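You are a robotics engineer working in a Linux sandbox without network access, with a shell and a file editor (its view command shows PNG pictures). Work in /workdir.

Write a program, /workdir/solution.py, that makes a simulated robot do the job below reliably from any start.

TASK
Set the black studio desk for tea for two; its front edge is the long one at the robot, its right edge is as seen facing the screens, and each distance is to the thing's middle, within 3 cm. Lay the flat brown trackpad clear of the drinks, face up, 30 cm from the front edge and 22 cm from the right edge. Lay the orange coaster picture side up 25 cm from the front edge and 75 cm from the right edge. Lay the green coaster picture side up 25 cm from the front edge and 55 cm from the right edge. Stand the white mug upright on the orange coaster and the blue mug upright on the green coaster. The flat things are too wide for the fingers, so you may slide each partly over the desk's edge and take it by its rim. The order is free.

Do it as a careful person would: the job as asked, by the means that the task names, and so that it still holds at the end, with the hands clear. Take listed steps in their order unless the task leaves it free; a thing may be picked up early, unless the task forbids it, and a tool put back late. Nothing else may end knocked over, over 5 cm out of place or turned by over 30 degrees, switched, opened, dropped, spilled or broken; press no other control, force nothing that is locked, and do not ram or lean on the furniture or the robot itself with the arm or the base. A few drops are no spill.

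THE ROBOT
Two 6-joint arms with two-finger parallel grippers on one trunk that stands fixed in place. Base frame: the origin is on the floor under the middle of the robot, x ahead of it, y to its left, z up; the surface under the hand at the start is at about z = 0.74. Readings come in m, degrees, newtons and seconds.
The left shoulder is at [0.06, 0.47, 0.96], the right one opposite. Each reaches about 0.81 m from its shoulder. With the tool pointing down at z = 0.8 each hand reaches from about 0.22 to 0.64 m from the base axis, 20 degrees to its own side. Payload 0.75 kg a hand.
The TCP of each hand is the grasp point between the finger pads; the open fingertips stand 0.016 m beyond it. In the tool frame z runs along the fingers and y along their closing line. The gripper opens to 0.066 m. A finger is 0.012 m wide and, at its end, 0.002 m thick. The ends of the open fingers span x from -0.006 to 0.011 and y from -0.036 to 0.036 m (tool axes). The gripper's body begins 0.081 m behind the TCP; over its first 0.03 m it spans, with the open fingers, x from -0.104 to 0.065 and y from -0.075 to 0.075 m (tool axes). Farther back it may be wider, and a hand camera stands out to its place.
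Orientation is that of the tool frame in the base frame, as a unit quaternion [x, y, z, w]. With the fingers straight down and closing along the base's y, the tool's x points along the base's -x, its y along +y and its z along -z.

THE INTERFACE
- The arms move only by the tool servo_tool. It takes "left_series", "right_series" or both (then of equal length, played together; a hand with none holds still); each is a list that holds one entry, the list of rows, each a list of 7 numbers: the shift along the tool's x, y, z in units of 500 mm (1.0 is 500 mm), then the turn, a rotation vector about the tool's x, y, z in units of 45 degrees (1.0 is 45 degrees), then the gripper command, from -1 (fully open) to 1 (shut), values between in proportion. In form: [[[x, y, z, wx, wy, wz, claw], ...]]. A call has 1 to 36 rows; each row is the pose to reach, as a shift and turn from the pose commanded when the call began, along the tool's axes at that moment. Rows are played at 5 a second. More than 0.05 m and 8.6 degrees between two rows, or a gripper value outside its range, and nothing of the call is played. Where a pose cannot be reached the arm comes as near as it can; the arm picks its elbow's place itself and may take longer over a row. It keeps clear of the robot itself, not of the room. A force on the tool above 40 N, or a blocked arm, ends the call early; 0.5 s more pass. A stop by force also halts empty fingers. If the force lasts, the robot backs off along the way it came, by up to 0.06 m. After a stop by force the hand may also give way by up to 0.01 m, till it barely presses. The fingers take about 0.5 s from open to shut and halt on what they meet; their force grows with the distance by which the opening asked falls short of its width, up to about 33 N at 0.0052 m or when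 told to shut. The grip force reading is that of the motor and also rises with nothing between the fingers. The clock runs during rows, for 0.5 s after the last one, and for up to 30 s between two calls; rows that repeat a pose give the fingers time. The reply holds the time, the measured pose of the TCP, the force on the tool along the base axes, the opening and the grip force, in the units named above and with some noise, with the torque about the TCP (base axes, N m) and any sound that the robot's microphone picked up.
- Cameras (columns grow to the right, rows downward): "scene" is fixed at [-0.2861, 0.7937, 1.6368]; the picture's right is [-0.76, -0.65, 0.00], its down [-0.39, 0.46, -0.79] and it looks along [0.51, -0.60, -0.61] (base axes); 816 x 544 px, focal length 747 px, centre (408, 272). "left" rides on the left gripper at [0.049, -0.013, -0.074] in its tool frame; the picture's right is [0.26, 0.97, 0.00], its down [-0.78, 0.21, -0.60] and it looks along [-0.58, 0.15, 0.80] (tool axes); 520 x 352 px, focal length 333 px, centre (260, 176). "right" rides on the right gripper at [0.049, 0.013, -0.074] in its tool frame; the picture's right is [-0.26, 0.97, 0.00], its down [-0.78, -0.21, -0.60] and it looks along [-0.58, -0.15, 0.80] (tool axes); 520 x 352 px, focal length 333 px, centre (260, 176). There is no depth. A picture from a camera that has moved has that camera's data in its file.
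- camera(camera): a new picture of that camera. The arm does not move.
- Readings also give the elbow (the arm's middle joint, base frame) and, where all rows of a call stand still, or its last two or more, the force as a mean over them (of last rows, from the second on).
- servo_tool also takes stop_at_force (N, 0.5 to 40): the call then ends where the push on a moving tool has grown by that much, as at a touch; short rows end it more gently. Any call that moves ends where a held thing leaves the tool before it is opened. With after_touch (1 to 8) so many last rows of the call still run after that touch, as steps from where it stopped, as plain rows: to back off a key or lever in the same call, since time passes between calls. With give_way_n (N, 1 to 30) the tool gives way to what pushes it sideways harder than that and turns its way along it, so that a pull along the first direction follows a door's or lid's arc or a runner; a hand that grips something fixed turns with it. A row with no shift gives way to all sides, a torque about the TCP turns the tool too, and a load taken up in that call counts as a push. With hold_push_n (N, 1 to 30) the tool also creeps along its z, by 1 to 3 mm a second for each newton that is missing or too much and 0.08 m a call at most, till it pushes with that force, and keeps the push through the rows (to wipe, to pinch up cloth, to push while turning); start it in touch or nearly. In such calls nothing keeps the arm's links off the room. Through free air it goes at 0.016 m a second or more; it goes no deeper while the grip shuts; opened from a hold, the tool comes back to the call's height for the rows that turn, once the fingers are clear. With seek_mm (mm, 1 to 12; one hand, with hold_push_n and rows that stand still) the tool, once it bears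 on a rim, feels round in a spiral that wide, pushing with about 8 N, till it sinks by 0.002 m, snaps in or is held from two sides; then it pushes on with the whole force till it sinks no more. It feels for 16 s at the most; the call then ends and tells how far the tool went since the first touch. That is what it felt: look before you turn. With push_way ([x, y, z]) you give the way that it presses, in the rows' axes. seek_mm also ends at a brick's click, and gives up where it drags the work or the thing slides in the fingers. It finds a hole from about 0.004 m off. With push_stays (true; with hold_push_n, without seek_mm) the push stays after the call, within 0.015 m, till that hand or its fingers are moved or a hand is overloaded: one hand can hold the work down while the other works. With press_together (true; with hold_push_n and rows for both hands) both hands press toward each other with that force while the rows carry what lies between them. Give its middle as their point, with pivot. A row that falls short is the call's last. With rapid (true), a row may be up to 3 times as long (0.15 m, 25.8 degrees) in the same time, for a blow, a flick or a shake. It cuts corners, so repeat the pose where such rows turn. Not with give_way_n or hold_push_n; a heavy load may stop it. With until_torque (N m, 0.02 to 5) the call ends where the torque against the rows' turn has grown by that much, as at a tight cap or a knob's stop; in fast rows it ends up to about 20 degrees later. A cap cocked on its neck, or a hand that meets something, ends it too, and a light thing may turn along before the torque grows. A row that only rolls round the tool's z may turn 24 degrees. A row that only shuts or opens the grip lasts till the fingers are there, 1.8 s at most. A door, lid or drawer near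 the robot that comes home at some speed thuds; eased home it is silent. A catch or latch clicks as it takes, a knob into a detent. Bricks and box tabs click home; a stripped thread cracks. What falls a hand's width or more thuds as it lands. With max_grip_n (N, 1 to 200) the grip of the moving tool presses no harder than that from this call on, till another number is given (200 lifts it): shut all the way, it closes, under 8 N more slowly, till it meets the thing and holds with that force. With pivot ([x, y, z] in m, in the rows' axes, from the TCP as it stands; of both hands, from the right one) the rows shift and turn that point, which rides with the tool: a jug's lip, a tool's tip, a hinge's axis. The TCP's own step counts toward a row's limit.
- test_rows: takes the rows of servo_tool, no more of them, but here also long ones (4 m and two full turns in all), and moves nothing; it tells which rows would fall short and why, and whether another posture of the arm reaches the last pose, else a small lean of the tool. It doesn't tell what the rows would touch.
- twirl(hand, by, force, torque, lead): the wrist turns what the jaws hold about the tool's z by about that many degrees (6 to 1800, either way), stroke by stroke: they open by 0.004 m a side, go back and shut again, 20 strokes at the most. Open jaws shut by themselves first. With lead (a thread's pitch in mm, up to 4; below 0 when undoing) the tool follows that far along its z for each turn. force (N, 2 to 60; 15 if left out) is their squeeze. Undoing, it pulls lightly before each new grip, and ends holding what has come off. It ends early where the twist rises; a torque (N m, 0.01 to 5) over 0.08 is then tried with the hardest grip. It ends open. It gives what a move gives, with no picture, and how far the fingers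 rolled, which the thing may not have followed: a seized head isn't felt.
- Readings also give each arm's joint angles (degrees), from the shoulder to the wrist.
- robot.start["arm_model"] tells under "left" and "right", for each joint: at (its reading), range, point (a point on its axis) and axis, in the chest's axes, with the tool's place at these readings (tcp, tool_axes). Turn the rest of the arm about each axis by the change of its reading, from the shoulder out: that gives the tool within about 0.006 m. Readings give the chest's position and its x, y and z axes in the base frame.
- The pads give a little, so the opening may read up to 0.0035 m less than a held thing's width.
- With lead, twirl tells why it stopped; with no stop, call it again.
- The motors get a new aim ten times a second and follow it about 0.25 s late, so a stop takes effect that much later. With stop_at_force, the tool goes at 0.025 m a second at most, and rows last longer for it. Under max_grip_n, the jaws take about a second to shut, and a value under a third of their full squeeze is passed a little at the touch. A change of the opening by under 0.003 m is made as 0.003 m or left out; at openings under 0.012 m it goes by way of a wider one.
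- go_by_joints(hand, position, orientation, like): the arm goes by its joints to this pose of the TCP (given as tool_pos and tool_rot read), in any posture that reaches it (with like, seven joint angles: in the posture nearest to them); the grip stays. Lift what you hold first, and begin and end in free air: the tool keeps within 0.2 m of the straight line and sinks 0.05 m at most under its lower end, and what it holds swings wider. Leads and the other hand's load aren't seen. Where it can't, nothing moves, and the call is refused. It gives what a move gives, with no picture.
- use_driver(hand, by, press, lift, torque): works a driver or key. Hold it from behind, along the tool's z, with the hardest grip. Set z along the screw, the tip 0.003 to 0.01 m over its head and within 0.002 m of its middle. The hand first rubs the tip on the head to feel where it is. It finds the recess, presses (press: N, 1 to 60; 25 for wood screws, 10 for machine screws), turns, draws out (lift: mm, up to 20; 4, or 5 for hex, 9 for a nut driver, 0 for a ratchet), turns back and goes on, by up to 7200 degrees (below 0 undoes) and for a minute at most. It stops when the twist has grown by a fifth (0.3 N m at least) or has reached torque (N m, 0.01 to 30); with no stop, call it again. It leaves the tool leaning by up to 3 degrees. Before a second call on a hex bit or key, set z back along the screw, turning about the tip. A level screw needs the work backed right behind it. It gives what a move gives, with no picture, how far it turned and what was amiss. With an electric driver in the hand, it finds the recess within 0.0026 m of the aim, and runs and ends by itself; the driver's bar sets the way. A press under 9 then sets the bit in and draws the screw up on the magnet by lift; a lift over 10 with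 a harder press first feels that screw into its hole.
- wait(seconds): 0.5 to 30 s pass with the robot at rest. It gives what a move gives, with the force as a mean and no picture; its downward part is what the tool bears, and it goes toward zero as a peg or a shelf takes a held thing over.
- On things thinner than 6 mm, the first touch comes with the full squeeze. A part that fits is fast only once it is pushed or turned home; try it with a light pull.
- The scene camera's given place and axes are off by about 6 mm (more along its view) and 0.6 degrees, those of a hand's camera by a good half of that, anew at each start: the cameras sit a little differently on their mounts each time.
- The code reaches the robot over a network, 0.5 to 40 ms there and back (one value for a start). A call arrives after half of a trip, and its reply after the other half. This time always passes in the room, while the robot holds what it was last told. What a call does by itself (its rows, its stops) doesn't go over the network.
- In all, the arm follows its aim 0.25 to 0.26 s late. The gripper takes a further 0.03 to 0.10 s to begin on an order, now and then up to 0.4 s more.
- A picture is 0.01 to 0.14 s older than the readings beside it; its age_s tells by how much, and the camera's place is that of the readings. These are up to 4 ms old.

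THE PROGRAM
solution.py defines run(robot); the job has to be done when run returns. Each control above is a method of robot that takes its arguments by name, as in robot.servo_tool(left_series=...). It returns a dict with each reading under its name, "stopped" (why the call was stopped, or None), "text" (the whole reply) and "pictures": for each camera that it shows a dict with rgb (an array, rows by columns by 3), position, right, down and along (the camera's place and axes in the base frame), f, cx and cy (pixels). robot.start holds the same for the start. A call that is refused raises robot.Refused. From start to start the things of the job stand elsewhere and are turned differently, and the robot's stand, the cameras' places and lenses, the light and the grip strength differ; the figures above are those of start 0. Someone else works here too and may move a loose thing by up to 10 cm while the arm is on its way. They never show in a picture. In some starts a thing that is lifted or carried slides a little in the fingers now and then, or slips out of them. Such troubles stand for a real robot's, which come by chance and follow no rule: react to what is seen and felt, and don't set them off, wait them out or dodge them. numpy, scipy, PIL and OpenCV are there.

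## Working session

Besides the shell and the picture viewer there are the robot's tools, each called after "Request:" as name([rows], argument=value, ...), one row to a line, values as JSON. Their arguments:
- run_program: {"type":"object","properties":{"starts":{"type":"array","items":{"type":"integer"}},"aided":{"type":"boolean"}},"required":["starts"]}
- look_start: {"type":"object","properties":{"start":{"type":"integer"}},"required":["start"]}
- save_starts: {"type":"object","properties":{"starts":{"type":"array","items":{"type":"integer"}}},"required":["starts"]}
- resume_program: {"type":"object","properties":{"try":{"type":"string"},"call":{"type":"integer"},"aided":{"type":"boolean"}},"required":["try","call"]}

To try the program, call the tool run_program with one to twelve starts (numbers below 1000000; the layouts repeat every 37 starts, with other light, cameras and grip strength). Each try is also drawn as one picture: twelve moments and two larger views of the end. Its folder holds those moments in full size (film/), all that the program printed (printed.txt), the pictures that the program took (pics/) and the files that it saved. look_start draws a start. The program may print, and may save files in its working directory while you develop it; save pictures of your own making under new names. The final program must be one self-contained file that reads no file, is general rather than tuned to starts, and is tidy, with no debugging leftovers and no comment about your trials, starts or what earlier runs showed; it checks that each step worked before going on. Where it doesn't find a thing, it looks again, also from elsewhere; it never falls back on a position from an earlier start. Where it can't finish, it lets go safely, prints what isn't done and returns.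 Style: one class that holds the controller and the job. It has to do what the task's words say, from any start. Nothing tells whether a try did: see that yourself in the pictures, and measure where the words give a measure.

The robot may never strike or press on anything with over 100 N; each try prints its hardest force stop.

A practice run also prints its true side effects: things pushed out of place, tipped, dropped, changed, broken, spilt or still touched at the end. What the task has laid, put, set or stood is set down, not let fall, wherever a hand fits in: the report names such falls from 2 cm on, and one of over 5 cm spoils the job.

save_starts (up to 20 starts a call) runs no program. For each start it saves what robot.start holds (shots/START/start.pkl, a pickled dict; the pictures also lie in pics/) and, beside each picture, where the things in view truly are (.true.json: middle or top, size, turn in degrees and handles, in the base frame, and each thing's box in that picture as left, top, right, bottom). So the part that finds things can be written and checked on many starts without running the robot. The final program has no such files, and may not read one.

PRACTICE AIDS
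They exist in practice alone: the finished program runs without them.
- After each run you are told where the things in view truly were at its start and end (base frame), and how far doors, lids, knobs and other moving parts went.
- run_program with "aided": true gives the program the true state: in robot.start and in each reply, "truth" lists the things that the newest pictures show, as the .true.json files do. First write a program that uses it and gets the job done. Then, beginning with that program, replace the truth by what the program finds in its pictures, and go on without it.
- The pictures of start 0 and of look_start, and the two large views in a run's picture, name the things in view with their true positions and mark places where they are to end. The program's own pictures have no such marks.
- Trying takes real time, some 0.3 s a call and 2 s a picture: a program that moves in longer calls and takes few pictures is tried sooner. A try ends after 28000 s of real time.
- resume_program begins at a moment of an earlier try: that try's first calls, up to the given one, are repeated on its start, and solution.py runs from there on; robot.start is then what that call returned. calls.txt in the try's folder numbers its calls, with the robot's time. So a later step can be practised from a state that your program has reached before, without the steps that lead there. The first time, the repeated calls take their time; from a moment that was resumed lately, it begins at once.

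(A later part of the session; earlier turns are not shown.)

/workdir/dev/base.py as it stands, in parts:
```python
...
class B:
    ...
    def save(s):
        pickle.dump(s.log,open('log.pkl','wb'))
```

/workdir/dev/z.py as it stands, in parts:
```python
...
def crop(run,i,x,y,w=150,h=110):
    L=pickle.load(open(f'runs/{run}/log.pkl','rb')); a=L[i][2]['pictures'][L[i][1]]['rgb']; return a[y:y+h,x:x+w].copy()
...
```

Request:
run_program(starts=[100,101,102,103,104,105,106,107,108,109])

```text
start 100: the program ran to its end; ended at 275 s after 202 calls; force stops 0; side effects: none; picture: runs/018_start100/film.png
truly, at the start (base frame, m): trackpad middle [0.316, -0.309, 0.744], turned -93.0 degrees; studio desk top top [0.605, 0.04, 0.74], turned -90.0 degrees; printed coaster middle [0.352, 0.101, 0.743], turned -174.0 degrees; printed coaster middle [0.302, -0.068, 0.743], turned 149.0 degrees; mug middle [0.467, 0.314, 0.787], turned 71.0 degrees; mug middle [0.597, -0.218, 0.787], turned 112.0 degrees; stream music knob middle [0.352, 0.31, 0.779], turned to 135.0 degrees (shut 0.0, open 270.0); stream alerts knob middle [0.302, 0.31, 0.779], turned to 135.0 degrees (shut 0.0, open 270.0); stream voice knob middle [0.352, 0.36, 0.779], turned to 0.0 degrees (shut 0.0, open 270.0); stream game knob middle [0.302, 0.36, 0.779], turned to 135.0 degrees (shut 0.0, open 270.0); stream break button middle [0.32, 0.422, 0.773], slid to -0.0 (shut 0.0, open 0.003); stream controller middle [0.322, 0.415, 0.755], turned -90.0 degrees; stream outro button middle [0.289, 0.422, 0.773], slid to -0.0 (shut 0.0, open 0.003); mixer main fader middle [0.71, 0.265, 0.85], slid to -0.0 (shut 0.0, open 0.06); space bar middle [0.69, 0.05, 0.753], slid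 to -0.0 (shut 0.0, open 0.003); typing key z middle [0.711, 0.147, 0.753], slid to -0.0 (shut 0.0, open 0.002)
truly, at the end (base frame, m): trackpad middle [0.546, -0.38, 0.744], turned -93.0 degrees; studio desk top top [0.605, 0.04, 0.74], turned -90.0 degrees; printed coaster middle [0.498, 0.147, 0.743], turned -175.0 degrees; printed coaster middle [0.495, -0.052, 0.743], turned 149.0 degrees; mug middle [0.501, 0.16, 0.793], turned 86.0 degrees; mug middle [0.484, -0.037, 0.793], turned 118.0 degrees; stream game knob middle [0.302, 0.36, 0.779], turned to 135.0 degrees (shut 0.0, open 270.0); stream voice knob middle [0.352, 0.36, 0.779], turned to 0.0 degrees (shut 0.0, open 270.0); stream outro button middle [0.289, 0.422, 0.773], slid to -0.0 (shut 0.0, open 0.003); stream break button middle [0.32, 0.422, 0.773], slid to -0.0 (shut 0.0, open 0.003); stream alerts knob middle [0.302, 0.31, 0.779], turned to 135.0 degrees (shut 0.0, open 270.0); stream music knob middle [0.352, 0.31, 0.779], turned to 135.0 degrees (shut 0.0, open 270.0); stream controller middle [0.322, 0.415, 0.755], turned -90.0 degrees
truly, parts that move: stream music knob turns from 0 (shut) to 270 (open) degrees: 135 at the start, 135 to 135 on the way, 135 at the end; stream alerts knob turns from 0 (shut) to 270 (open) degrees: 135 at the start, 135 to 135 on the way, 135 at the end; stream voice knob turns from 0 (shut) to 270 (open) degrees: 0 at the start, 0 to 0 on the way, 0 at the end; stream game knob turns from 0 (shut) to 270 (open) degrees: 135 at the start, 135 to 135 on the way, 135 at the end; stream break button slides from 0 (shut) to 3 (open) mm: -0 at the start, -0 to -0 on the way, -0 at the end; stream outro button slides from 0 (shut) to 3 (open) mm: -0 at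 the start, -0 to -0 on the way, -0 at the end; mixer main fader slides from 0 (shut) to 60 (open) mm: -0 at the start, -0 to -0 on the way, -0 at the end; space bar slides from 0 (shut) to 3 (open) mm: -0 at the start, -0 to -0 on the way, -0 at the end
Done: the trackpad is 0.5 cm from its place.
Done: the orange coaster is 0.2 cm from its place.
Done: the green coaster is 0.4 cm from its place.
Done: the white mug is 0.2 cm from its place.
Done: the blue mug is 0.4 cm from its place.

start 101: the program ran to its end; ended at 230 s after 167 calls; force stops 0; side effects: none; picture: runs/018_start101/film.png
truly, at the start (base frame, m): trackpad middle [0.303, -0.301, 0.744], turned -93.0 degrees; studio desk top top [0.605, 0.04, 0.74], turned -90.0 degrees; printed coaster middle [0.362, 0.091, 0.743], turned 7.0 degrees; printed coaster middle [0.39, -0.045, 0.743], turned -85.0 degrees; mug middle [0.592, 0.369, 0.787], turned -4.0 degrees; mug middle [0.57, -0.2, 0.787], turned 19.0 degrees; stream music knob middle [0.352, 0.31, 0.779], turned to 135.0 degrees (shut 0.0, open 270.0); stream alerts knob middle [0.302, 0.31, 0.779], turned to 135.0 degrees (shut 0.0, open 270.0); stream voice knob middle [0.352, 0.36, 0.779], turned to 0.0 degrees (shut 0.0, open 270.0); stream game knob middle [0.302, 0.36, 0.779], turned to 135.0 degrees (shut 0.0, open 270.0); stream break button middle [0.32, 0.422, 0.773], slid to -0.0 (shut 0.0, open 0.003); stream outro button middle [0.289, 0.422, 0.773], slid to -0.0 (shut 0.0, open 0.003); stream controller middle [0.322, 0.415, 0.755], turned -90.0 degrees; mixer main fader middle [0.71, 0.265, 0.85], slid to -0.0 (shut 0.0, open 0.06)
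truly, at the end (base frame, m): trackpad middle [0.559, -0.374, 0.744], turned -92.0 degrees; studio desk top top [0.605, 0.04, 0.74], turned -90.0 degrees; printed coaster middle [0.504, 0.151, 0.743], turned 7.0 degrees; printed coaster middle [0.505, -0.043, 0.743], turned -85.0 degrees; mug middle [0.523, 0.149, 0.793], turned -20.0 degrees; mug middle [0.519, -0.041, 0.793], turned 17.0 degrees; stream game knob middle [0.302, 0.36, 0.779], turned to 135.0 degrees (shut 0.0, open 270.0); stream outro button middle [0.289, 0.422, 0.773], slid to -0.0 (shut 0.0, open 0.003); stream voice knob middle [0.352, 0.36, 0.779], turned to 0.0 degrees (shut 0.0, open 270.0); stream break button middle [0.32, 0.422, 0.773], slid to -0.0 (shut 0.0, open 0.003); stream alerts knob middle [0.302, 0.31, 0.779], turned to 135.0 degrees (shut 0.0, open 270.0); stream music knob middle [0.352, 0.31, 0.779], turned to 135.0 degrees (shut 0.0, open 270.0); stream controller middle [0.322, 0.415, 0.755], turned -90.0 degrees; mixer voice fader middle [0.71, 0.378, 0.85], slid to -0.0 (shut 0.0, open 0.06)
truly, parts that move: stream music knob turns from 0 (shut) to 270 (open) degrees: 135 at the start, 135 to 135 on the way, 135 at the end; stream alerts knob turns from 0 (shut) to 270 (open) degrees: 135 at the start, 135 to 135 on the way, 135 at the end; stream voice knob turns from 0 (shut) to 270 (open) degrees: 0 at the start, 0 to 0 on the way, 0 at the end; stream game knob turns from 0 (shut) to 270 (open) degrees: 135 at the start, 135 to 135 on the way, 135 at the end; stream break button slides from 0 (shut) to 3 (open) mm: -0 at the start, -0 to -0 on the way, -0 at the end; stream outro button slides from 0 (shut) to 3 (open) mm: -0 at the start, -0 to -0 on the way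, -0 at the end; mixer main fader slides from 0 (shut) to 60 (open) mm: -0 at the start, -0 to -0 on the way, -0 at the end; mixer voice fader slides from 0 (shut) to 60 (open) mm: -0 at the start, -0 to -0 on the way, -0 at the end
Done: the trackpad is 0.7 cm from its place.
Done: the orange coaster is 0.3 cm from its place.
Done: the green coaster is 0.5 cm from its place.
Done: the white mug is 0.8 cm from its place.
Done: the blue mug is 0.3 cm from its place.

start 102: the program ran to its end; ended at 213 s after 157 calls; force stops 0; side effects: none; picture: runs/018_start102/film.png
truly, at the start (base frame, m): trackpad middle [0.454, -0.295, 0.744], turned -93.0 degrees; studio desk top top [0.655, 0.09, 0.74], turned -90.0 degrees; printed coaster middle [0.414, 0.155, 0.743], turned 158.0 degrees; printed coaster middle [0.381, 0.005, 0.743], turned 75.0 degrees; mug middle [0.528, 0.327, 0.787], turned -165.0 degrees; mug middle [0.63, -0.145, 0.787], turned -66.0 degrees; stream music knob middle [0.402, 0.36, 0.779], turned to 135.0 degrees (shut 0.0, open 270.0); stream alerts knob middle [0.352, 0.36, 0.779], turned to 135.0 degrees (shut 0.0, open 270.0); stream voice knob middle [0.402, 0.41, 0.779], turned to 0.0 degrees (shut 0.0, open 270.0); stream game knob middle [0.352, 0.41, 0.779], turned to 135.0 degrees (shut 0.0, open 270.0); stream break button middle [0.37, 0.472, 0.773], slid to -0.0 (shut 0.0, open 0.003); stream outro button middle [0.339, 0.472, 0.773], slid to -0.0 (shut 0.0, open 0.003); stream controller middle [0.372, 0.465, 0.755], turned -90.0 degrees; stream screen button middle [0.37, 0.508, 0.773], slid to -0.0 (shut 0.0, open 0.003); stream intro button middle [0.339, 0.508, 0.773], slid to -0.0 (shut 0.0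, open 0.003); mixer main fader middle [0.76, 0.315, 0.85], slid to -0.0 (shut 0.0, open 0.06)
truly, at the end (base frame, m): trackpad middle [0.604, -0.328, 0.744], turned -92.0 degrees; studio desk top top [0.655, 0.09, 0.74], turned -90.0 degrees; printed coaster middle [0.552, 0.195, 0.743], turned 158.0 degrees; printed coaster middle [0.552, -0.003, 0.743], turned 76.0 degrees; mug middle [0.539, 0.193, 0.793], turned -156.0 degrees; mug middle [0.558, -0.01, 0.793], turned -58.0 degrees; stream game knob middle [0.352, 0.41, 0.779], turned to 135.0 degrees (shut 0.0, open 270.0); stream alerts knob middle [0.352, 0.36, 0.779], turned to 135.0 degrees (shut 0.0, open 270.0); stream outro button middle [0.339, 0.472, 0.773], slid to -0.0 (shut 0.0, open 0.003); stream voice knob middle [0.402, 0.41, 0.779], turned to 0.0 degrees (shut 0.0, open 270.0); stream music knob middle [0.402, 0.36, 0.779], turned to 135.0 degrees (shut 0.0, open 270.0); stream break button middle [0.37, 0.472, 0.773], slid to -0.0 (shut 0.0, open 0.003); stream intro button middle [0.339, 0.508, 0.773], slid to -0.0 (shut 0.0, open 0.003); stream screen button middle [0.37, 0.508, 0.773], slid to -0.0 (shut 0.0, open 0.003); stream controller middle [0.372, 0.465, 0.755], turned -90.0 degrees; stream clip button middle [0.339, 0.544, 0.773], slid to -0.0 (shut 0.0, open 0.003)
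truly, parts that move: stream music knob turns from 0 (shut) to 270 (open) degrees: 135 at the start, 135 to 135 on the way, 135 at the end; stream alerts knob turns from 0 (shut) to 270 (open) degrees: 135 at the start, 135 to 135 on the way, 135 at the end; stream voice knob turns from 0 (shut) to 270 (open) degrees: 0 at the start, 0 to 0 on the way, 0 at the end; stream game knob turns from 0 (shut) to 270 (open) degrees: 135 at the start, 135 to 135 on the way, 135 at the end; stream break button slides from 0 (shut) to 3 (open) mm: -0 at the start, -0 to -0 on the way, -0 at the end; stream outro button slides from 0 (shut) to 3 (open) mm: -0 at the start, -0 to -0 on the way, -0 at the end; stream screen button slides from 0 (shut) to 3 (open) mm: -0 at the start, -0 to -0 on the way, -0 at the end; stream intro button slides from 0 (shut) to 3 (open) mm: -0 at the start, -0 to -0 on the way, -0 at the end
Done: the trackpad is 0.6 cm from its place.
Done: the orange coaster is 0.6 cm from its place.
Done: the green coaster is 0.1 cm from its place.
Done: the white mug is 0.5 cm from its place.
Done: the blue mug is 0.7 cm from its place.

start 103: the program ran to its end; ended at 237 s after 176 calls; force stops 0; side effects: none; picture: runs/018_start103/film.png
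truly, at the start (base frame, m): trackpad middle [0.375, -0.339, 0.744], turned -93.0 degrees; studio desk top top [0.655, 0.04, 0.74], turned -90.0 degrees; printed coaster middle [0.348, 0.112, 0.743], turned 89.0 degrees; printed coaster middle [0.35, -0.074, 0.743], turned 162.0 degrees; mug middle [0.614, 0.35, 0.787], turned -121.0 degrees; mug middle [0.604, -0.204, 0.787], turned 66.0 degrees; stream alerts knob middle [0.352, 0.31, 0.779], turned to 135.0 degrees (shut 0.0, open 270.0); stream music knob middle [0.402, 0.31, 0.779], turned to 135.0 degrees (shut 0.0, open 270.0); stream game knob middle [0.352, 0.36, 0.779], turned to 135.0 degrees (shut 0.0, open 270.0); stream voice knob middle [0.402, 0.36, 0.779], turned to 0.0 degrees (shut 0.0, open 270.0); stream outro button middle [0.339, 0.422, 0.773], slid to -0.0 (shut 0.0, open 0.003); stream break button middle [0.37, 0.422, 0.773], slid to -0.0 (shut 0.0, open 0.003); stream controller middle [0.372, 0.415, 0.755], turned -90.0 degrees; stream intro button middle [0.339, 0.458, 0.773], slid to -0.0 (shut 0.0, open 0.003); stream screen button middle [0.37, 0.458, 0.773], slid to -0.0 (shut 0.0, open 0.003); backup drive plug middle [0.8, -0.198, 0.79], turned 82.0 degrees
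truly, at the end (base frame, m): trackpad middle [0.601, -0.378, 0.744], turned -91.0 degrees; studio desk top top [0.655, 0.04, 0.74], turned -90.0 degrees; printed coaster middle [0.547, 0.141, 0.743], turned 89.0 degrees; printed coaster middle [0.542, -0.055, 0.743], turned 162.0 degrees; mug middle [0.533, 0.128, 0.793], turned -126.0 degrees; mug middle [0.544, -0.033, 0.793], turned 80.0 degrees; stream game knob middle [0.352, 0.36, 0.779], turned to 135.0 degrees (shut 0.0, open 270.0); stream outro button middle [0.339, 0.422, 0.773], slid to -0.0 (shut 0.0, open 0.003); stream alerts knob middle [0.352, 0.31, 0.779], turned to 135.0 degrees (shut 0.0, open 270.0); stream break button middle [0.37, 0.422, 0.773], slid to -0.0 (shut 0.0, open 0.003); stream intro button middle [0.339, 0.458, 0.773], slid to -0.0 (shut 0.0, open 0.003); stream voice knob middle [0.402, 0.36, 0.779], turned to 0.0 degrees (shut 0.0, open 270.0); stream music knob middle [0.402, 0.31, 0.779], turned to 135.0 degrees (shut 0.0, open 270.0); stream screen button middle [0.37, 0.458, 0.773], slid to -0.0 (shut 0.0, open 0.003); stream clip button middle [0.339, 0.494, 0.773], slid to -0.0 (shut 0.0, open 0.003); stream controller middle [0.372, 0.415, 0.755], turned -90.0 degrees
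truly, parts that move: stream alerts knob turns from 0 (shut) to 270 (open) degrees: 135 at the start, 135 to 135 on the way, 135 at the end; stream music knob turns from 0 (shut) to 270 (open) degrees: 135 at the start, 135 to 135 on the way, 135 at the end; stream game knob turns from 0 (shut) to 270 (open) degrees: 135 at the start, 135 to 135 on the way, 135 at the end; stream voice knob turns from 0 (shut) to 270 (open) degrees: 0 at the start, 0 to 0 on the way, 0 at the end; stream outro button slides from 0 (shut) to 3 (open) mm: -0 at the start, -0 to -0 on the way, -0 at the end; stream break button slides from 0 (shut) to 3 (open) mm: -0 at the start, -0 to -0 on the way, -0 at the end; stream intro button slides from 0 (shut) to 3 (open) mm: -0 at the start, -0 to -0 on the way, -0 at the end; stream screen button slides from 0 (shut) to 3 (open) mm: -0 at the start, -0 to -0 on the way, -0 at the end
Done: the trackpad is 0.6 cm from its place.
Done: the orange coaster is 0.9 cm from its place.
Done: the green coaster is 1.0 cm from its place.
Done: the white mug is 0.3 cm from its place.
Done: the blue mug is 0.9 cm from its place.

start 104: the program ran to its end; ended at 207 s after 161 calls; force stops 0; side effects: none; picture: runs/018_start104/film.png
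truly, at the start (base frame, m): trackpad middle [0.416, -0.244, 0.744], turned -93.0 degrees; studio desk top top [0.605, 0.14, 0.74], turned -90.0 degrees; printed coaster middle [0.311, 0.216, 0.743], turned -93.0 degrees; printed coaster middle [0.295, 0.053, 0.743], turned -86.0 degrees; mug middle [0.513, 0.445, 0.787], turned 139.0 degrees; mug middle [0.544, -0.113, 0.787], turned 90.0 degrees; stream music knob middle [0.352, 0.41, 0.779], turned to 135.0 degrees (shut 0.0, open 270.0); stream voice knob middle [0.352, 0.46, 0.779], turned to 0.0 degrees (shut 0.0, open 270.0); stream alerts knob middle [0.302, 0.41, 0.779], turned to 135.0 degrees (shut 0.0, open 270.0); mixer main fader middle [0.71, 0.365, 0.85], slid to -0.0 (shut 0.0, open 0.06); stream game knob middle [0.302, 0.46, 0.779], turned to 135.0 degrees (shut 0.0, open 270.0); stream break button middle [0.32, 0.522, 0.773], slid to -0.0 (shut 0.0, open 0.003); mixer tape fader middle [0.735, 0.435, 0.866], slid to 0.03 (shut 0.0, open 0.06); mixer voice fader middle [0.71, 0.478, 0.85], slid to -0.0 (shut 0.0, open 0.06); stream controller middle [0.322, 0.515, 0.755], turned -90.0 degrees; stream outro button middle [0.289, 0.522, 0.773], slid to -0.0 (shut 0.0, open 0.003)
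truly, at the end (base frame, m): trackpad middle [0.553, -0.279, 0.744], turned -92.0 degrees; studio desk top top [0.605, 0.14, 0.74], turned -90.0 degrees; printed coaster middle [0.502, 0.248, 0.743], turned -94.0 degrees; printed coaster middle [0.501, 0.05, 0.743], turned -86.0 degrees; mug middle [0.485, 0.258, 0.793], turned 141.0 degrees; mug middle [0.503, 0.068, 0.793], turned 81.0 degrees; stream alerts knob middle [0.302, 0.41, 0.779], turned to 135.0 degrees (shut 0.0, open 270.0); stream music knob middle [0.352, 0.41, 0.779], turned to 135.0 degrees (shut 0.0, open 270.0); stream game knob middle [0.302, 0.46, 0.779], turned to 135.0 degrees (shut 0.0, open 270.0); stream voice knob middle [0.352, 0.46, 0.779], turned to 0.0 degrees (shut 0.0, open 270.0); stream outro button middle [0.289, 0.522, 0.773], slid to -0.0 (shut 0.0, open 0.003); stream break button middle [0.32, 0.522, 0.773], slid to -0.0 (shut 0.0, open 0.003); stream controller middle [0.322, 0.515, 0.755], turned -90.0 degrees; stream intro button middle [0.289, 0.558, 0.773], slid to -0.0 (shut 0.0, open 0.003); stream screen button middle [0.32, 0.558, 0.773], slid to -0.0 (shut 0.0, open 0.003); stream clip button middle [0.289, 0.594, 0.773], slid to -0.0 (shut 0.0, open 0.003)
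truly, parts that move: stream music knob turns from 0 (shut) to 270 (open) degrees: 135 at the start, 135 to 135 on the way, 135 at the end; stream voice knob turns from 0 (shut) to 270 (open) degrees: 0 at the start, 0 to 0 on the way, 0 at the end; stream alerts knob turns from 0 (shut) to 270 (open) degrees: 135 at the start, 135 to 135 on the way, 135 at the end; mixer main fader slides from 0 (shut) to 60 (open) mm: -0 at the start, -0 to -0 on the way, -0 at the end; stream game knob turns from 0 (shut) to 270 (open) degrees: 135 at the start, 135 to 135 on the way, 135 at the end; stream break button slides from 0 (shut) to 3 (open) mm: -0 at the start, -0 to -0 on the way, -0 at the end; mixer tape fader slides from 0 (shut) to 60 (open) mm: 30 at the start, 30 to 30 on the way, 30 at the end; mixer voice fader slides from 0 (shut) to 60 (open) mm: -0 at the start, -0 to -0 on the way, -0 at the end
Done: the trackpad is 0.5 cm from its place.
Done: the orange coaster is 0.2 cm from its place.
Done: the green coaster is 0.2 cm from its place.
Done: the white mug is 0.4 cm from its place.
Done: the blue mug is 0.5 cm from its place.

start 105: the program ran to its end; ended at 207 s after 159 calls; force stops 0; side effects: none; picture: runs/018_start105/film.png
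truly, at the start (base frame, m): trackpad middle [0.341, -0.218, 0.744], turned -93.0 degrees; studio desk top top [0.605, 0.14, 0.74], turned -90.0 degrees; printed coaster middle [0.322, 0.187, 0.743], turned -170.0 degrees; printed coaster middle [0.336, 0.061, 0.743], turned 178.0 degrees; mug middle [0.51, 0.41, 0.787], turned 10.0 degrees; mug middle [0.552, -0.112, 0.787], turned -176.0 degrees; stream music knob middle [0.352, 0.41, 0.779], turned to 135.0 degrees (shut 0.0, open 270.0); stream voice knob middle [0.352, 0.46, 0.779], turned to 0.0 degrees (shut 0.0, open 270.0); stream controller middle [0.322, 0.515, 0.755], turned -90.0 degrees; stream screen button middle [0.32, 0.558, 0.773], slid to -0.0 (shut 0.0, open 0.003); mixer main fader middle [0.71, 0.365, 0.85], slid to -0.0 (shut 0.0, open 0.06); stream camera button middle [0.32, 0.594, 0.773], slid to -0.0 (shut 0.0, open 0.003); space bar middle [0.69, 0.15, 0.753], slid to -0.0 (shut 0.0, open 0.003); typing key z middle [0.711, 0.247, 0.753], slid to -0.0 (shut 0.0, open 0.002); typing key x middle [0.711, 0.226, 0.753], slid to -0.0 (shut 0.0, open 0.002); typing key c middle [0.711, 0.204, 0.753], slid to -0.0 (shut 0.0, open 0.002)
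truly, at the end (base frame, m): trackpad middle [0.55, -0.285, 0.744], turned -92.0 degrees; studio desk top top [0.605, 0.14, 0.74], turned -90.0 degrees; printed coaster middle [0.507, 0.236, 0.743], turned -170.0 degrees; printed coaster middle [0.506, 0.04, 0.743], turned 177.0 degrees; mug middle [0.522, 0.239, 0.793], turned 12.0 degrees; mug middle [0.491, 0.041, 0.793], turned -174.0 degrees; stream alerts knob middle [0.302, 0.41, 0.779], turned to 135.0 degrees (shut 0.0, open 270.0); stream music knob middle [0.352, 0.41, 0.779], turned to 135.0 degrees (shut 0.0, open 270.0); stream game knob middle [0.302, 0.46, 0.779], turned to 135.0 degrees (shut 0.0, open 270.0); stream voice knob middle [0.352, 0.46, 0.779], turned to 0.0 degrees (shut 0.0, open 270.0); stream outro button middle [0.289, 0.522, 0.773], slid to -0.0 (shut 0.0, open 0.003); stream break button middle [0.32, 0.522, 0.773], slid to -0.0 (shut 0.0, open 0.003); stream controller middle [0.322, 0.515, 0.755], turned -90.0 degrees; stream intro button middle [0.289, 0.558, 0.773], slid to -0.0 (shut 0.0, open 0.003); stream screen button middle [0.32, 0.558, 0.773], slid to -0.0 (shut 0.0, open 0.003); stream clip button middle [0.289, 0.594, 0.773], slid to -0.0 (shut 0.0, open 0.003)
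truly, parts that move: stream music knob turns from 0 (shut) to 270 (open) degrees: 135 at the start, 135 to 135 on the way, 135 at the end; stream voice knob turns from 0 (shut) to 270 (open) degrees: 0 at the start, 0 to 0 on the way, 0 at the end; stream screen button slides from 0 (shut) to 3 (open) mm: -0 at the start, -0 to -0 on the way, -0 at the end; mixer main fader slides from 0 (shut) to 60 (open) mm: -0 at the start, -0 to -0 on the way, -0 at the end; stream camera button slides from 0 (shut) to 3 (open) mm: -0 at the start, -0 to -0 on the way, -0 at the end; space bar slides from 0 (shut) to 3 (open) mm: -0 at the start, -0 to -0 on the way, -0 at the end; typing key z slides from 0 (shut) to 2 (open) mm: -0 at the start, -0 to -0 on the way, -0 at the end; typing key x slides from 0 (shut) to 2 (open) mm: -0 at the start, -0 to -0 on the way, -0 at the end
Done: the trackpad is 0.4 cm from its place.
Done: the orange coaster is 1.0 cm from its place.
Done: the green coaster is 0.5 cm from its place.
Done: the white mug is 0.2 cm from its place.
Done: the blue mug is 0.3 cm from its place.

start 106: the program ran to its end; ended at 237 s after 174 calls; force stops 0; side effects: none; picture: runs/018_start106/film.png
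truly, at the start (base frame, m): trackpad middle [0.389, -0.282, 0.744], turned -93.0 degrees; studio desk top top [0.655, 0.09, 0.74], turned -90.0 degrees; printed coaster middle [0.368, 0.133, 0.743], turned 168.0 degrees; printed coaster middle [0.422, 0.005, 0.743], turned -99.0 degrees; mug middle [0.53, 0.49, 0.787], turned 40.0 degrees; mug middle [0.595, -0.173, 0.787], turned 10.0 degrees; stream alerts knob middle [0.352, 0.36, 0.779], turned to 135.0 degrees (shut 0.0, open 270.0); stream music knob middle [0.402, 0.36, 0.779], turned to 135.0 degrees (shut 0.0, open 270.0); stream game knob middle [0.352, 0.41, 0.779], turned to 135.0 degrees (shut 0.0, open 270.0); stream voice knob middle [0.402, 0.41, 0.779], turned to 0.0 degrees (shut 0.0, open 270.0); stream outro button middle [0.339, 0.472, 0.773], slid to -0.0 (shut 0.0, open 0.003); stream break button middle [0.37, 0.472, 0.773], slid to -0.0 (shut 0.0, open 0.003); stream controller middle [0.372, 0.465, 0.755], turned -90.0 degrees; stream intro button middle [0.339, 0.508, 0.773], slid to -0.0 (shut 0.0, open 0.003); stream screen button middle [0.37, 0.508, 0.773], slid to -0.0 (shut 0.0, open 0.003)
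truly, at the end (base frame, m): trackpad middle [0.601, -0.325, 0.744], turned -92.0 degrees; studio desk top top [0.655, 0.09, 0.74], turned -90.0 degrees; printed coaster middle [0.554, 0.206, 0.743], turned 168.0 degrees; printed coaster middle [0.556, 0.0, 0.743], turned -99.0 degrees; mug middle [0.563, 0.221, 0.793], turned 47.0 degrees; mug middle [0.571, 0.005, 0.793], turned 9.0 degrees; stream alerts knob middle [0.352, 0.36, 0.779], turned to 135.0 degrees (shut 0.0, open 270.0); stream game knob middle [0.352, 0.41, 0.779], turned to 135.0 degrees (shut 0.0, open 270.0); stream outro button middle [0.339, 0.472, 0.773], slid to -0.0 (shut 0.0, open 0.003); stream music knob middle [0.402, 0.36, 0.779], turned to 135.0 degrees (shut 0.0, open 270.0); stream voice knob middle [0.402, 0.41, 0.779], turned to 0.0 degrees (shut 0.0, open 270.0); stream break button middle [0.37, 0.472, 0.773], slid to -0.0 (shut 0.0, open 0.003); stream intro button middle [0.339, 0.508, 0.773], slid to -0.0 (shut 0.0, open 0.003); stream screen button middle [0.37, 0.508, 0.773], slid to -0.0 (shut 0.0, open 0.003); stream controller middle [0.372, 0.465, 0.755], turned -90.0 degrees; stream clip button middle [0.339, 0.544, 0.773], slid to -0.0 (shut 0.0, open 0.003)
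truly, parts that move: stream alerts knob turns from 0 (shut) to 270 (open) degrees: 135 at the start, 135 to 135 on the way, 135 at the end; stream music knob turns from 0 (shut) to 270 (open) degrees: 135 at the start, 135 to 135 on the way, 135 at the end; stream game knob turns from 0 (shut) to 270 (open) degrees: 135 at the start, 135 to 135 on the way, 135 at the end; stream voice knob turns from 0 (shut) to 270 (open) degrees: 0 at the start, 0 to 0 on the way, 0 at the end; stream outro button slides from 0 (shut) to 3 (open) mm: -0 at the start, -0 to -0 on the way, -0 at the end; stream break button slides from 0 (shut) to 3 (open) mm: -0 at the start, -0 to -0 on the way, -0 at the end; stream intro button slides from 0 (shut) to 3 (open) mm: -0 at the start, -0 to -0 on the way, -0 at the end; stream screen button slides from 0 (shut) to 3 (open) mm: -0 at the start, -0 to -0 on the way, -0 at the end
Done: the trackpad is 0.7 cm from its place.
Done: the orange coaster is 0.6 cm from its place.
Done: the green coaster is 0.5 cm from its place.
Done: the white mug is 0.5 cm from its place.
Done: the blue mug is 0.3 cm from its place.

start 107: the program ran to its end; ended at 224 s after 171 calls; force stops 0; side effects: none; picture: runs/018_start107/film.png
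truly, at the start (base frame, m): trackpad middle [0.411, -0.22, 0.744], turned -93.0 degrees; studio desk top top [0.605, 0.14, 0.74], turned -90.0 degrees; printed coaster middle [0.369, 0.192, 0.743], turned 72.0 degrees; printed coaster middle [0.324, 0.027, 0.743], turned -165.0 degrees; mug middle [0.478, 0.414, 0.787], turned -165.0 degrees; mug middle [0.546, -0.097, 0.787], turned 89.0 degrees; stream alerts knob middle [0.302, 0.41, 0.779], turned to 135.0 degrees (shut 0.0, open 270.0); stream music knob middle [0.352, 0.41, 0.779], turned to 135.0 degrees (shut 0.0, open 270.0); stream game knob middle [0.302, 0.46, 0.779], turned to 135.0 degrees (shut 0.0, open 270.0); stream voice knob middle [0.352, 0.46, 0.779], turned to 0.0 degrees (shut 0.0, open 270.0)
truly, at the end (base frame, m): trackpad middle [0.553, -0.28, 0.744], turned -92.0 degrees; studio desk top top [0.605, 0.14, 0.74], turned -90.0 degrees; printed coaster middle [0.5, 0.245, 0.743], turned 72.0 degrees; printed coaster middle [0.501, 0.043, 0.743], turned -166.0 degrees; mug middle [0.485, 0.24, 0.793], turned -167.0 degrees; mug middle [0.503, 0.067, 0.793], turned 75.0 degrees; stream alerts knob middle [0.302, 0.41, 0.779], turned to 135.0 degrees (shut 0.0, open 270.0); stream music knob middle [0.352, 0.41, 0.779], turned to 135.0 degrees (shut 0.0, open 270.0); stream game knob middle [0.302, 0.46, 0.779], turned to 135.0 degrees (shut 0.0, open 270.0); stream voice knob middle [0.352, 0.46, 0.779], turned to 0.0 degrees (shut 0.0, open 270.0); stream outro button middle [0.289, 0.522, 0.773], slid to -0.0 (shut 0.0, open 0.003); stream break button middle [0.32, 0.522, 0.773], slid to -0.0 (shut 0.0, open 0.003); stream controller middle [0.322, 0.515, 0.755], turned -90.0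 degrees; stream intro button middle [0.289, 0.558, 0.773], slid to -0.0 (shut 0.0, open 0.003); stream screen button middle [0.32, 0.558, 0.773], slid to -0.0 (shut 0.0, open 0.003); stream clip button middle [0.289, 0.594, 0.773], slid to -0.0 (shut 0.0, open 0.003)
truly, parts that move: stream alerts knob turns from 0 (shut) to 270 (open) degrees: 135 at the start, 135 to 135 on the way, 135 at the end; stream music knob turns from 0 (shut) to 270 (open) degrees: 135 at the start, 135 to 135 on the way, 135 at the end; stream game knob turns from 0 (shut) to 270 (open) degrees: 135 at the start, 135 to 135 on the way, 135 at the end; stream voice knob turns from 0 (shut) to 270 (open) degrees: 0 at the start, 0 to 0 on the way, 0 at the end; stream break button slides from 0 (shut) to 3 (open) mm: -0 at the start, -0 to -0 on the way, -0 at the end; stream outro button slides from 0 (shut) to 3 (open) mm: -0 at the start, -0 to -0 on the way, -0 at the end; stream screen button slides from 0 (shut) to 3 (open) mm: -0 at the start, -0 to -0 on the way, -0 at the end; stream intro button slides from 0 (shut) to 3 (open) mm: -0 at the start, -0 to -0 on the way, -0 at the end
Done: the trackpad is 0.4 cm from its place.
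Done: the orange coaster is 0.5 cm from its place.
Done: the green coaster is 0.5 cm from its place.
Done: the white mug is 0.1 cm from its place.
Done: the blue mug is 1.0 cm from its place.

start 108: the program ran to its end; ended at 332 s after 252 calls; force stops 0; side effects: none; picture: runs/018_start108/film.png
truly, at the start (base frame, m): trackpad middle [0.328, -0.239, 0.744], turned -93.0 degrees; studio desk top top [0.605, 0.14, 0.74], turned -90.0 degrees; printed coaster middle [0.338, 0.184, 0.743], turned 84.0 degrees; printed coaster middle [0.321, 0.025, 0.743], turned -44.0 degrees; mug middle [0.495, 0.53, 0.787], turned -173.0 degrees; mug middle [0.595, -0.131, 0.787], turned 4.0 degrees; stream music knob middle [0.352, 0.41, 0.779], turned to 135.0 degrees (shut 0.0, open 270.0); stream alerts knob middle [0.302, 0.41, 0.779], turned to 135.0 degrees (shut 0.0, open 270.0); stream voice knob middle [0.352, 0.46, 0.779], turned to 0.0 degrees (shut 0.0, open 270.0); stream game knob middle [0.302, 0.46, 0.779], turned to 135.0 degrees (shut 0.0, open 270.0); stream break button middle [0.32, 0.522, 0.773], slid to -0.0 (shut 0.0, open 0.003); stream controller middle [0.322, 0.515, 0.755], turned -90.0 degrees; stream outro button middle [0.289, 0.522, 0.773], slid to -0.0 (shut 0.0, open 0.003); mixer main fader middle [0.71, 0.365, 0.85], slid to -0.0 (shut 0.0, open 0.06); stream screen button middle [0.32, 0.558, 0.773], slid to -0.0 (shut 0.0, open 0.003); stream intro button middle [0.289, 0.558, 0.773], slid to -0.0 (shut 0.0, open 0.003)
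truly, at the end (base frame, m): trackpad middle [0.55, -0.276, 0.744], turned -92.0 degrees; studio desk top top [0.605, 0.14, 0.74], turned -90.0 degrees; printed coaster middle [0.5, 0.25, 0.743], turned 88.0 degrees; printed coaster middle [0.496, 0.048, 0.743], turned -44.0 degrees; mug middle [0.48, 0.249, 0.793], turned -175.0 degrees; mug middle [0.509, 0.051, 0.793], turned 9.0 degrees; stream alerts knob middle [0.302, 0.41, 0.779], turned to 135.0 degrees (shut 0.0, open 270.0); stream music knob middle [0.352, 0.41, 0.779], turned to 135.0 degrees (shut 0.0, open 270.0); stream game knob middle [0.302, 0.46, 0.779], turned to 135.0 degrees (shut 0.0, open 270.0); stream voice knob middle [0.352, 0.46, 0.779], turned to 0.0 degrees (shut 0.0, open 270.0); stream outro button middle [0.289, 0.522, 0.773], slid to -0.0 (shut 0.0, open 0.003); stream break button middle [0.32, 0.522, 0.773], slid to -0.0 (shut 0.0, open 0.003); stream controller middle [0.322, 0.515, 0.755], turned -90.0 degrees; stream intro button middle [0.289, 0.558, 0.773], slid to -0.0 (shut 0.0, open 0.003); stream screen button middle [0.32, 0.558, 0.773], slid to -0.0 (shut 0.0, open 0.003); stream clip button middle [0.289, 0.594, 0.773], slid to -0.0 (shut 0.0, open 0.003)
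truly, parts that move: stream music knob turns from 0 (shut) to 270 (open) degrees: 135 at the start, 135 to 135 on the way, 135 at the end; stream alerts knob turns from 0 (shut) to 270 (open) degrees: 135 at the start, 135 to 135 on the way, 135 at the end; stream voice knob turns from 0 (shut) to 270 (open) degrees: 0 at the start, 0 to 0 on the way, 0 at the end; stream game knob turns from 0 (shut) to 270 (open) degrees: 135 at the start, 135 to 135 on the way, 135 at the end; stream break button slides from 0 (shut) to 3 (open) mm: -0 at the start, -0 to -0 on the way, -0 at the end; stream outro button slides from 0 (shut) to 3 (open) mm: -0 at the start, -0 to -0 on the way, -0 at the end; mixer main fader slides from 0 (shut) to 60 (open) mm: -0 at the start, -0 to -0 on the way, -0 at the end; stream screen button slides from 0 (shut) to 3 (open) mm: -0 at the start, -0 to -0 on the way, -0 at the end
Done: the trackpad is 0.6 cm from its place.
Done: the orange coaster is 0.2 cm from its place.
Done: the green coaster is 0.7 cm from its place.
Done: the white mug is 0.3 cm from its place.
Done: the blue mug is 0.5 cm from its place.

start 109: the program ran to its end; ended at 295 s after 219 calls; force stops 0; side effects: none; picture: runs/018_start109/film.png
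truly, at the start (base frame, m): trackpad middle [0.361, -0.2, 0.745], turned -93.0 degrees; studio desk top top [0.655, 0.14, 0.74], turned -90.0 degrees; printed coaster middle [0.372, 0.186, 0.743], turned 55.0 degrees; printed coaster middle [0.37, 0.028, 0.743], turned 109.0 degrees; mug middle [0.636, 0.5, 0.787], turned 101.0 degrees; mug middle [0.63, -0.105, 0.787], turned -114.0 degrees; stream alerts knob middle [0.352, 0.41, 0.779], turned to 135.0 degrees (shut 0.0, open 270.0); stream music knob middle [0.402, 0.41, 0.779], turned to 135.0 degrees (shut 0.0, open 270.0); stream game knob middle [0.352, 0.46, 0.779], turned to 135.0 degrees (shut 0.0, open 270.0); stream voice knob middle [0.402, 0.46, 0.779], turned to 0.0 degrees (shut 0.0, open 270.0); stream break button middle [0.37, 0.522, 0.773], slid to -0.0 (shut 0.0, open 0.003); stream outro button middle [0.339, 0.522, 0.773], slid to -0.0 (shut 0.0, open 0.003); stream controller middle [0.372, 0.515, 0.755], turned -90.0 degrees; stream screen button middle [0.37, 0.558, 0.773], slid to -0.0 (shut 0.0, open 0.003); stream intro button middle [0.339, 0.558, 0.773], slid to -0.0 (shut 0.0, open 0.003)
truly, at the end (base frame, m): trackpad middle [0.6, -0.295, 0.744], turned -94.0 degrees; studio desk top top [0.655, 0.14, 0.74], turned -90.0 degrees; printed coaster middle [0.554, 0.256, 0.743], turned 55.0 degrees; printed coaster middle [0.554, 0.044, 0.743], turned 109.0 degrees; mug middle [0.549, 0.268, 0.793], turned 98.0 degrees; mug middle [0.541, 0.03, 0.793], turned -123.0 degrees; stream alerts knob middle [0.352, 0.41, 0.779], turned to 135.0 degrees (shut 0.0, open 270.0); stream game knob middle [0.352, 0.46, 0.779], turned to 135.0 degrees (shut 0.0, open 270.0); stream music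 knob middle [0.402, 0.41, 0.779], turned to 135.0 degrees (shut 0.0, open 270.0); stream voice knob middle [0.402, 0.46, 0.779], turned to 0.0 degrees (shut 0.0, open 270.0); stream outro button middle [0.339, 0.522, 0.773], slid to -0.0 (shut 0.0, open 0.003); stream break button middle [0.37, 0.522, 0.773], slid to -0.0 (shut 0.0, open 0.003); stream intro button middle [0.339, 0.558, 0.773], slid to -0.0 (shut 0.0, open 0.003); stream controller middle [0.372, 0.515, 0.755], turned -90.0 degrees; stream screen button middle [0.37, 0.558, 0.773], slid to -0.0 (shut 0.0, open 0.003); stream clip button middle [0.339, 0.594, 0.773], slid to -0.0 (shut 0.0, open 0.003)
truly, parts that move: stream alerts knob turns from 0 (shut) to 270 (open) degrees: 135 at the start, 135 to 135 on the way, 135 at the end; stream music knob turns from 0 (shut) to 270 (open) degrees: 135 at the start, 135 to 135 on the way, 135 at the end; stream game knob turns from 0 (shut) to 270 (open) degrees: 135 at the start, 135 to 135 on the way, 135 at the end; stream voice knob turns from 0 (shut) to 270 (open) degrees: 0 at the start, 0 to 0 on the way, 0 at the end; stream break button slides from 0 (shut) to 3 (open) mm: -0 at the start, -0 to -0 on the way, -0 at the end; stream outro button slides from 0 (shut) to 3 (open) mm: -0 at the start, -0 to -0 on the way, -0 at the end; stream screen button slides from 0 (shut) to 3 (open) mm: -0 at the start, -0 to -0 on the way, -0 at the end; stream intro button slides from 0 (shut) to 3 (open) mm: -0 at the start, -0 to -0 on the way, -0 at the end
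Done: the trackpad is 0.9 cm from its place.
Done: the orange coaster is 0.9 cm from its place.
Done: the green coaster is 0.3 cm from its place.
Done: the white mug is 0.2 cm from its place.
Done: the blue mug is 0.1 cm from its place.
```

```bash
cd /workdir; cat > dev/meas.py <<'E'
import sys,numpy as np
for l in sys.stdin:
    v=l.split()
    if not v: continue
    s=v[0]; v=np.array(v[1:],float); c=v[2:4]-(.355,.64); t,o,g=v[:2],v[4:6],v[6:8]
    ax=lambda m:m[:2]-.019*np.array([np.cos(np.radians(m[2])),np.sin(np.radians(m[2]))])
    n=lambda a:round(float(np.linalg.norm(a))*1e3)
    print(s,'pad',n(t-c-(.3,.22)),'orange',n(o-c-(.25,.75)),'green',n(g-c-(.25,.55)),'| white axis',n(ax(v[8:11])-o),'blue axis',n(ax(v[11:14])-g),'| with handle',n(v[8:10]-o),n(v[11:13]-g))
E
python3 dev/meas.py <<'E'
100 .546 -.38 .605 .04 .498 .147 .495 -.052 .501 .16 86 .484 -.037 118
101 .559 -.374 .605 .04 .504 .151 .505 -.043 .523 .149 -20 .519 -.041 17
102 .604 -.328 .655 .09 .552 .195 .552 -.003 .539 .193 -156 .558 -.01 -58
103 .601 -.378 .655 .04 .547 .141 .542 -.055 .533 .128 -126 .544 -.033 80
104 .553 -.279 .605 .14 .502 .248 .501 .05 .485 .258 141 .503 .068 81
105 .55 -.285 .605 .14 .507 .236 .506 .04 .522 .239 12 .491 .041 -174
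106 .601 -.325 .655 .09 .554 .206 .556 0 .563 .221 47 .571 .005 9
107 .553 -.28 .605 .14 .5 .245 .501 .043 .485 .24 -167 .503 .067 75
108 .55 -.276 .605 .14 .5 .25 .496 .048 .48 .249 -175 .509 .051 9
109 .6 -.295 .655 .14 .554 .256 .554 .044 .549 .268 98 .541 .03 -123
E
python3 - <<'E'
from PIL import Image
W=Image.new('RGB',(1600,800))
for i,s in enumerate(range(100,110)):
    im=Image.open(f'/workdir/runs/018_start{s}/film.png').crop((160,680,480,1000-0)).resize((320,400)) if 0 else None
import glob
W=Image.new('RGB',(1600,1000))
for i,s in enumerate(range(100,110)):
    im=Image.open(sorted(glob.glob(f'/workdir/runs/018_start{s}/film/*.png'))[-1]); w,h=im.size
    W.paste(im.crop((int(w*.1),int(h*.1),int(w*.8),h)).resize((400,333)),(400*(i%4),333*(i//4)))
W.save('/workdir/dev/v.png')
E
```

```text
100 pad 4 orange 4 green 5 | white axis 6 blue axis 3 | with handle 13 19
101 pad 11 orange 4 green 9 | white axis 5 blue axis 5 | with handle 19 14
102 pad 4 orange 5 green 4 | white axis 7 blue axis 10 | with handle 13 9
103 pad 2 orange 9 green 9 | white axis 4 blue axis 4 | with handle 19 22
104 pad 3 orange 3 green 1 | white axis 3 blue axis 1 | with handle 20 18
105 pad 5 orange 16 green 12 | white axis 4 blue axis 5 | with handle 15 15
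106 pad 5 orange 7 green 6 | white axis 4 blue axis 4 | with handle 17 16
107 pad 3 orange 5 green 7 | white axis 4 blue axis 6 | with handle 16 24
108 pad 4 orange 0 green 4 | white axis 1 blue axis 6 | with handle 20 13
109 pad 15 orange 7 green 7 | white axis 7 blue axis 3 | with handle 13 19
```

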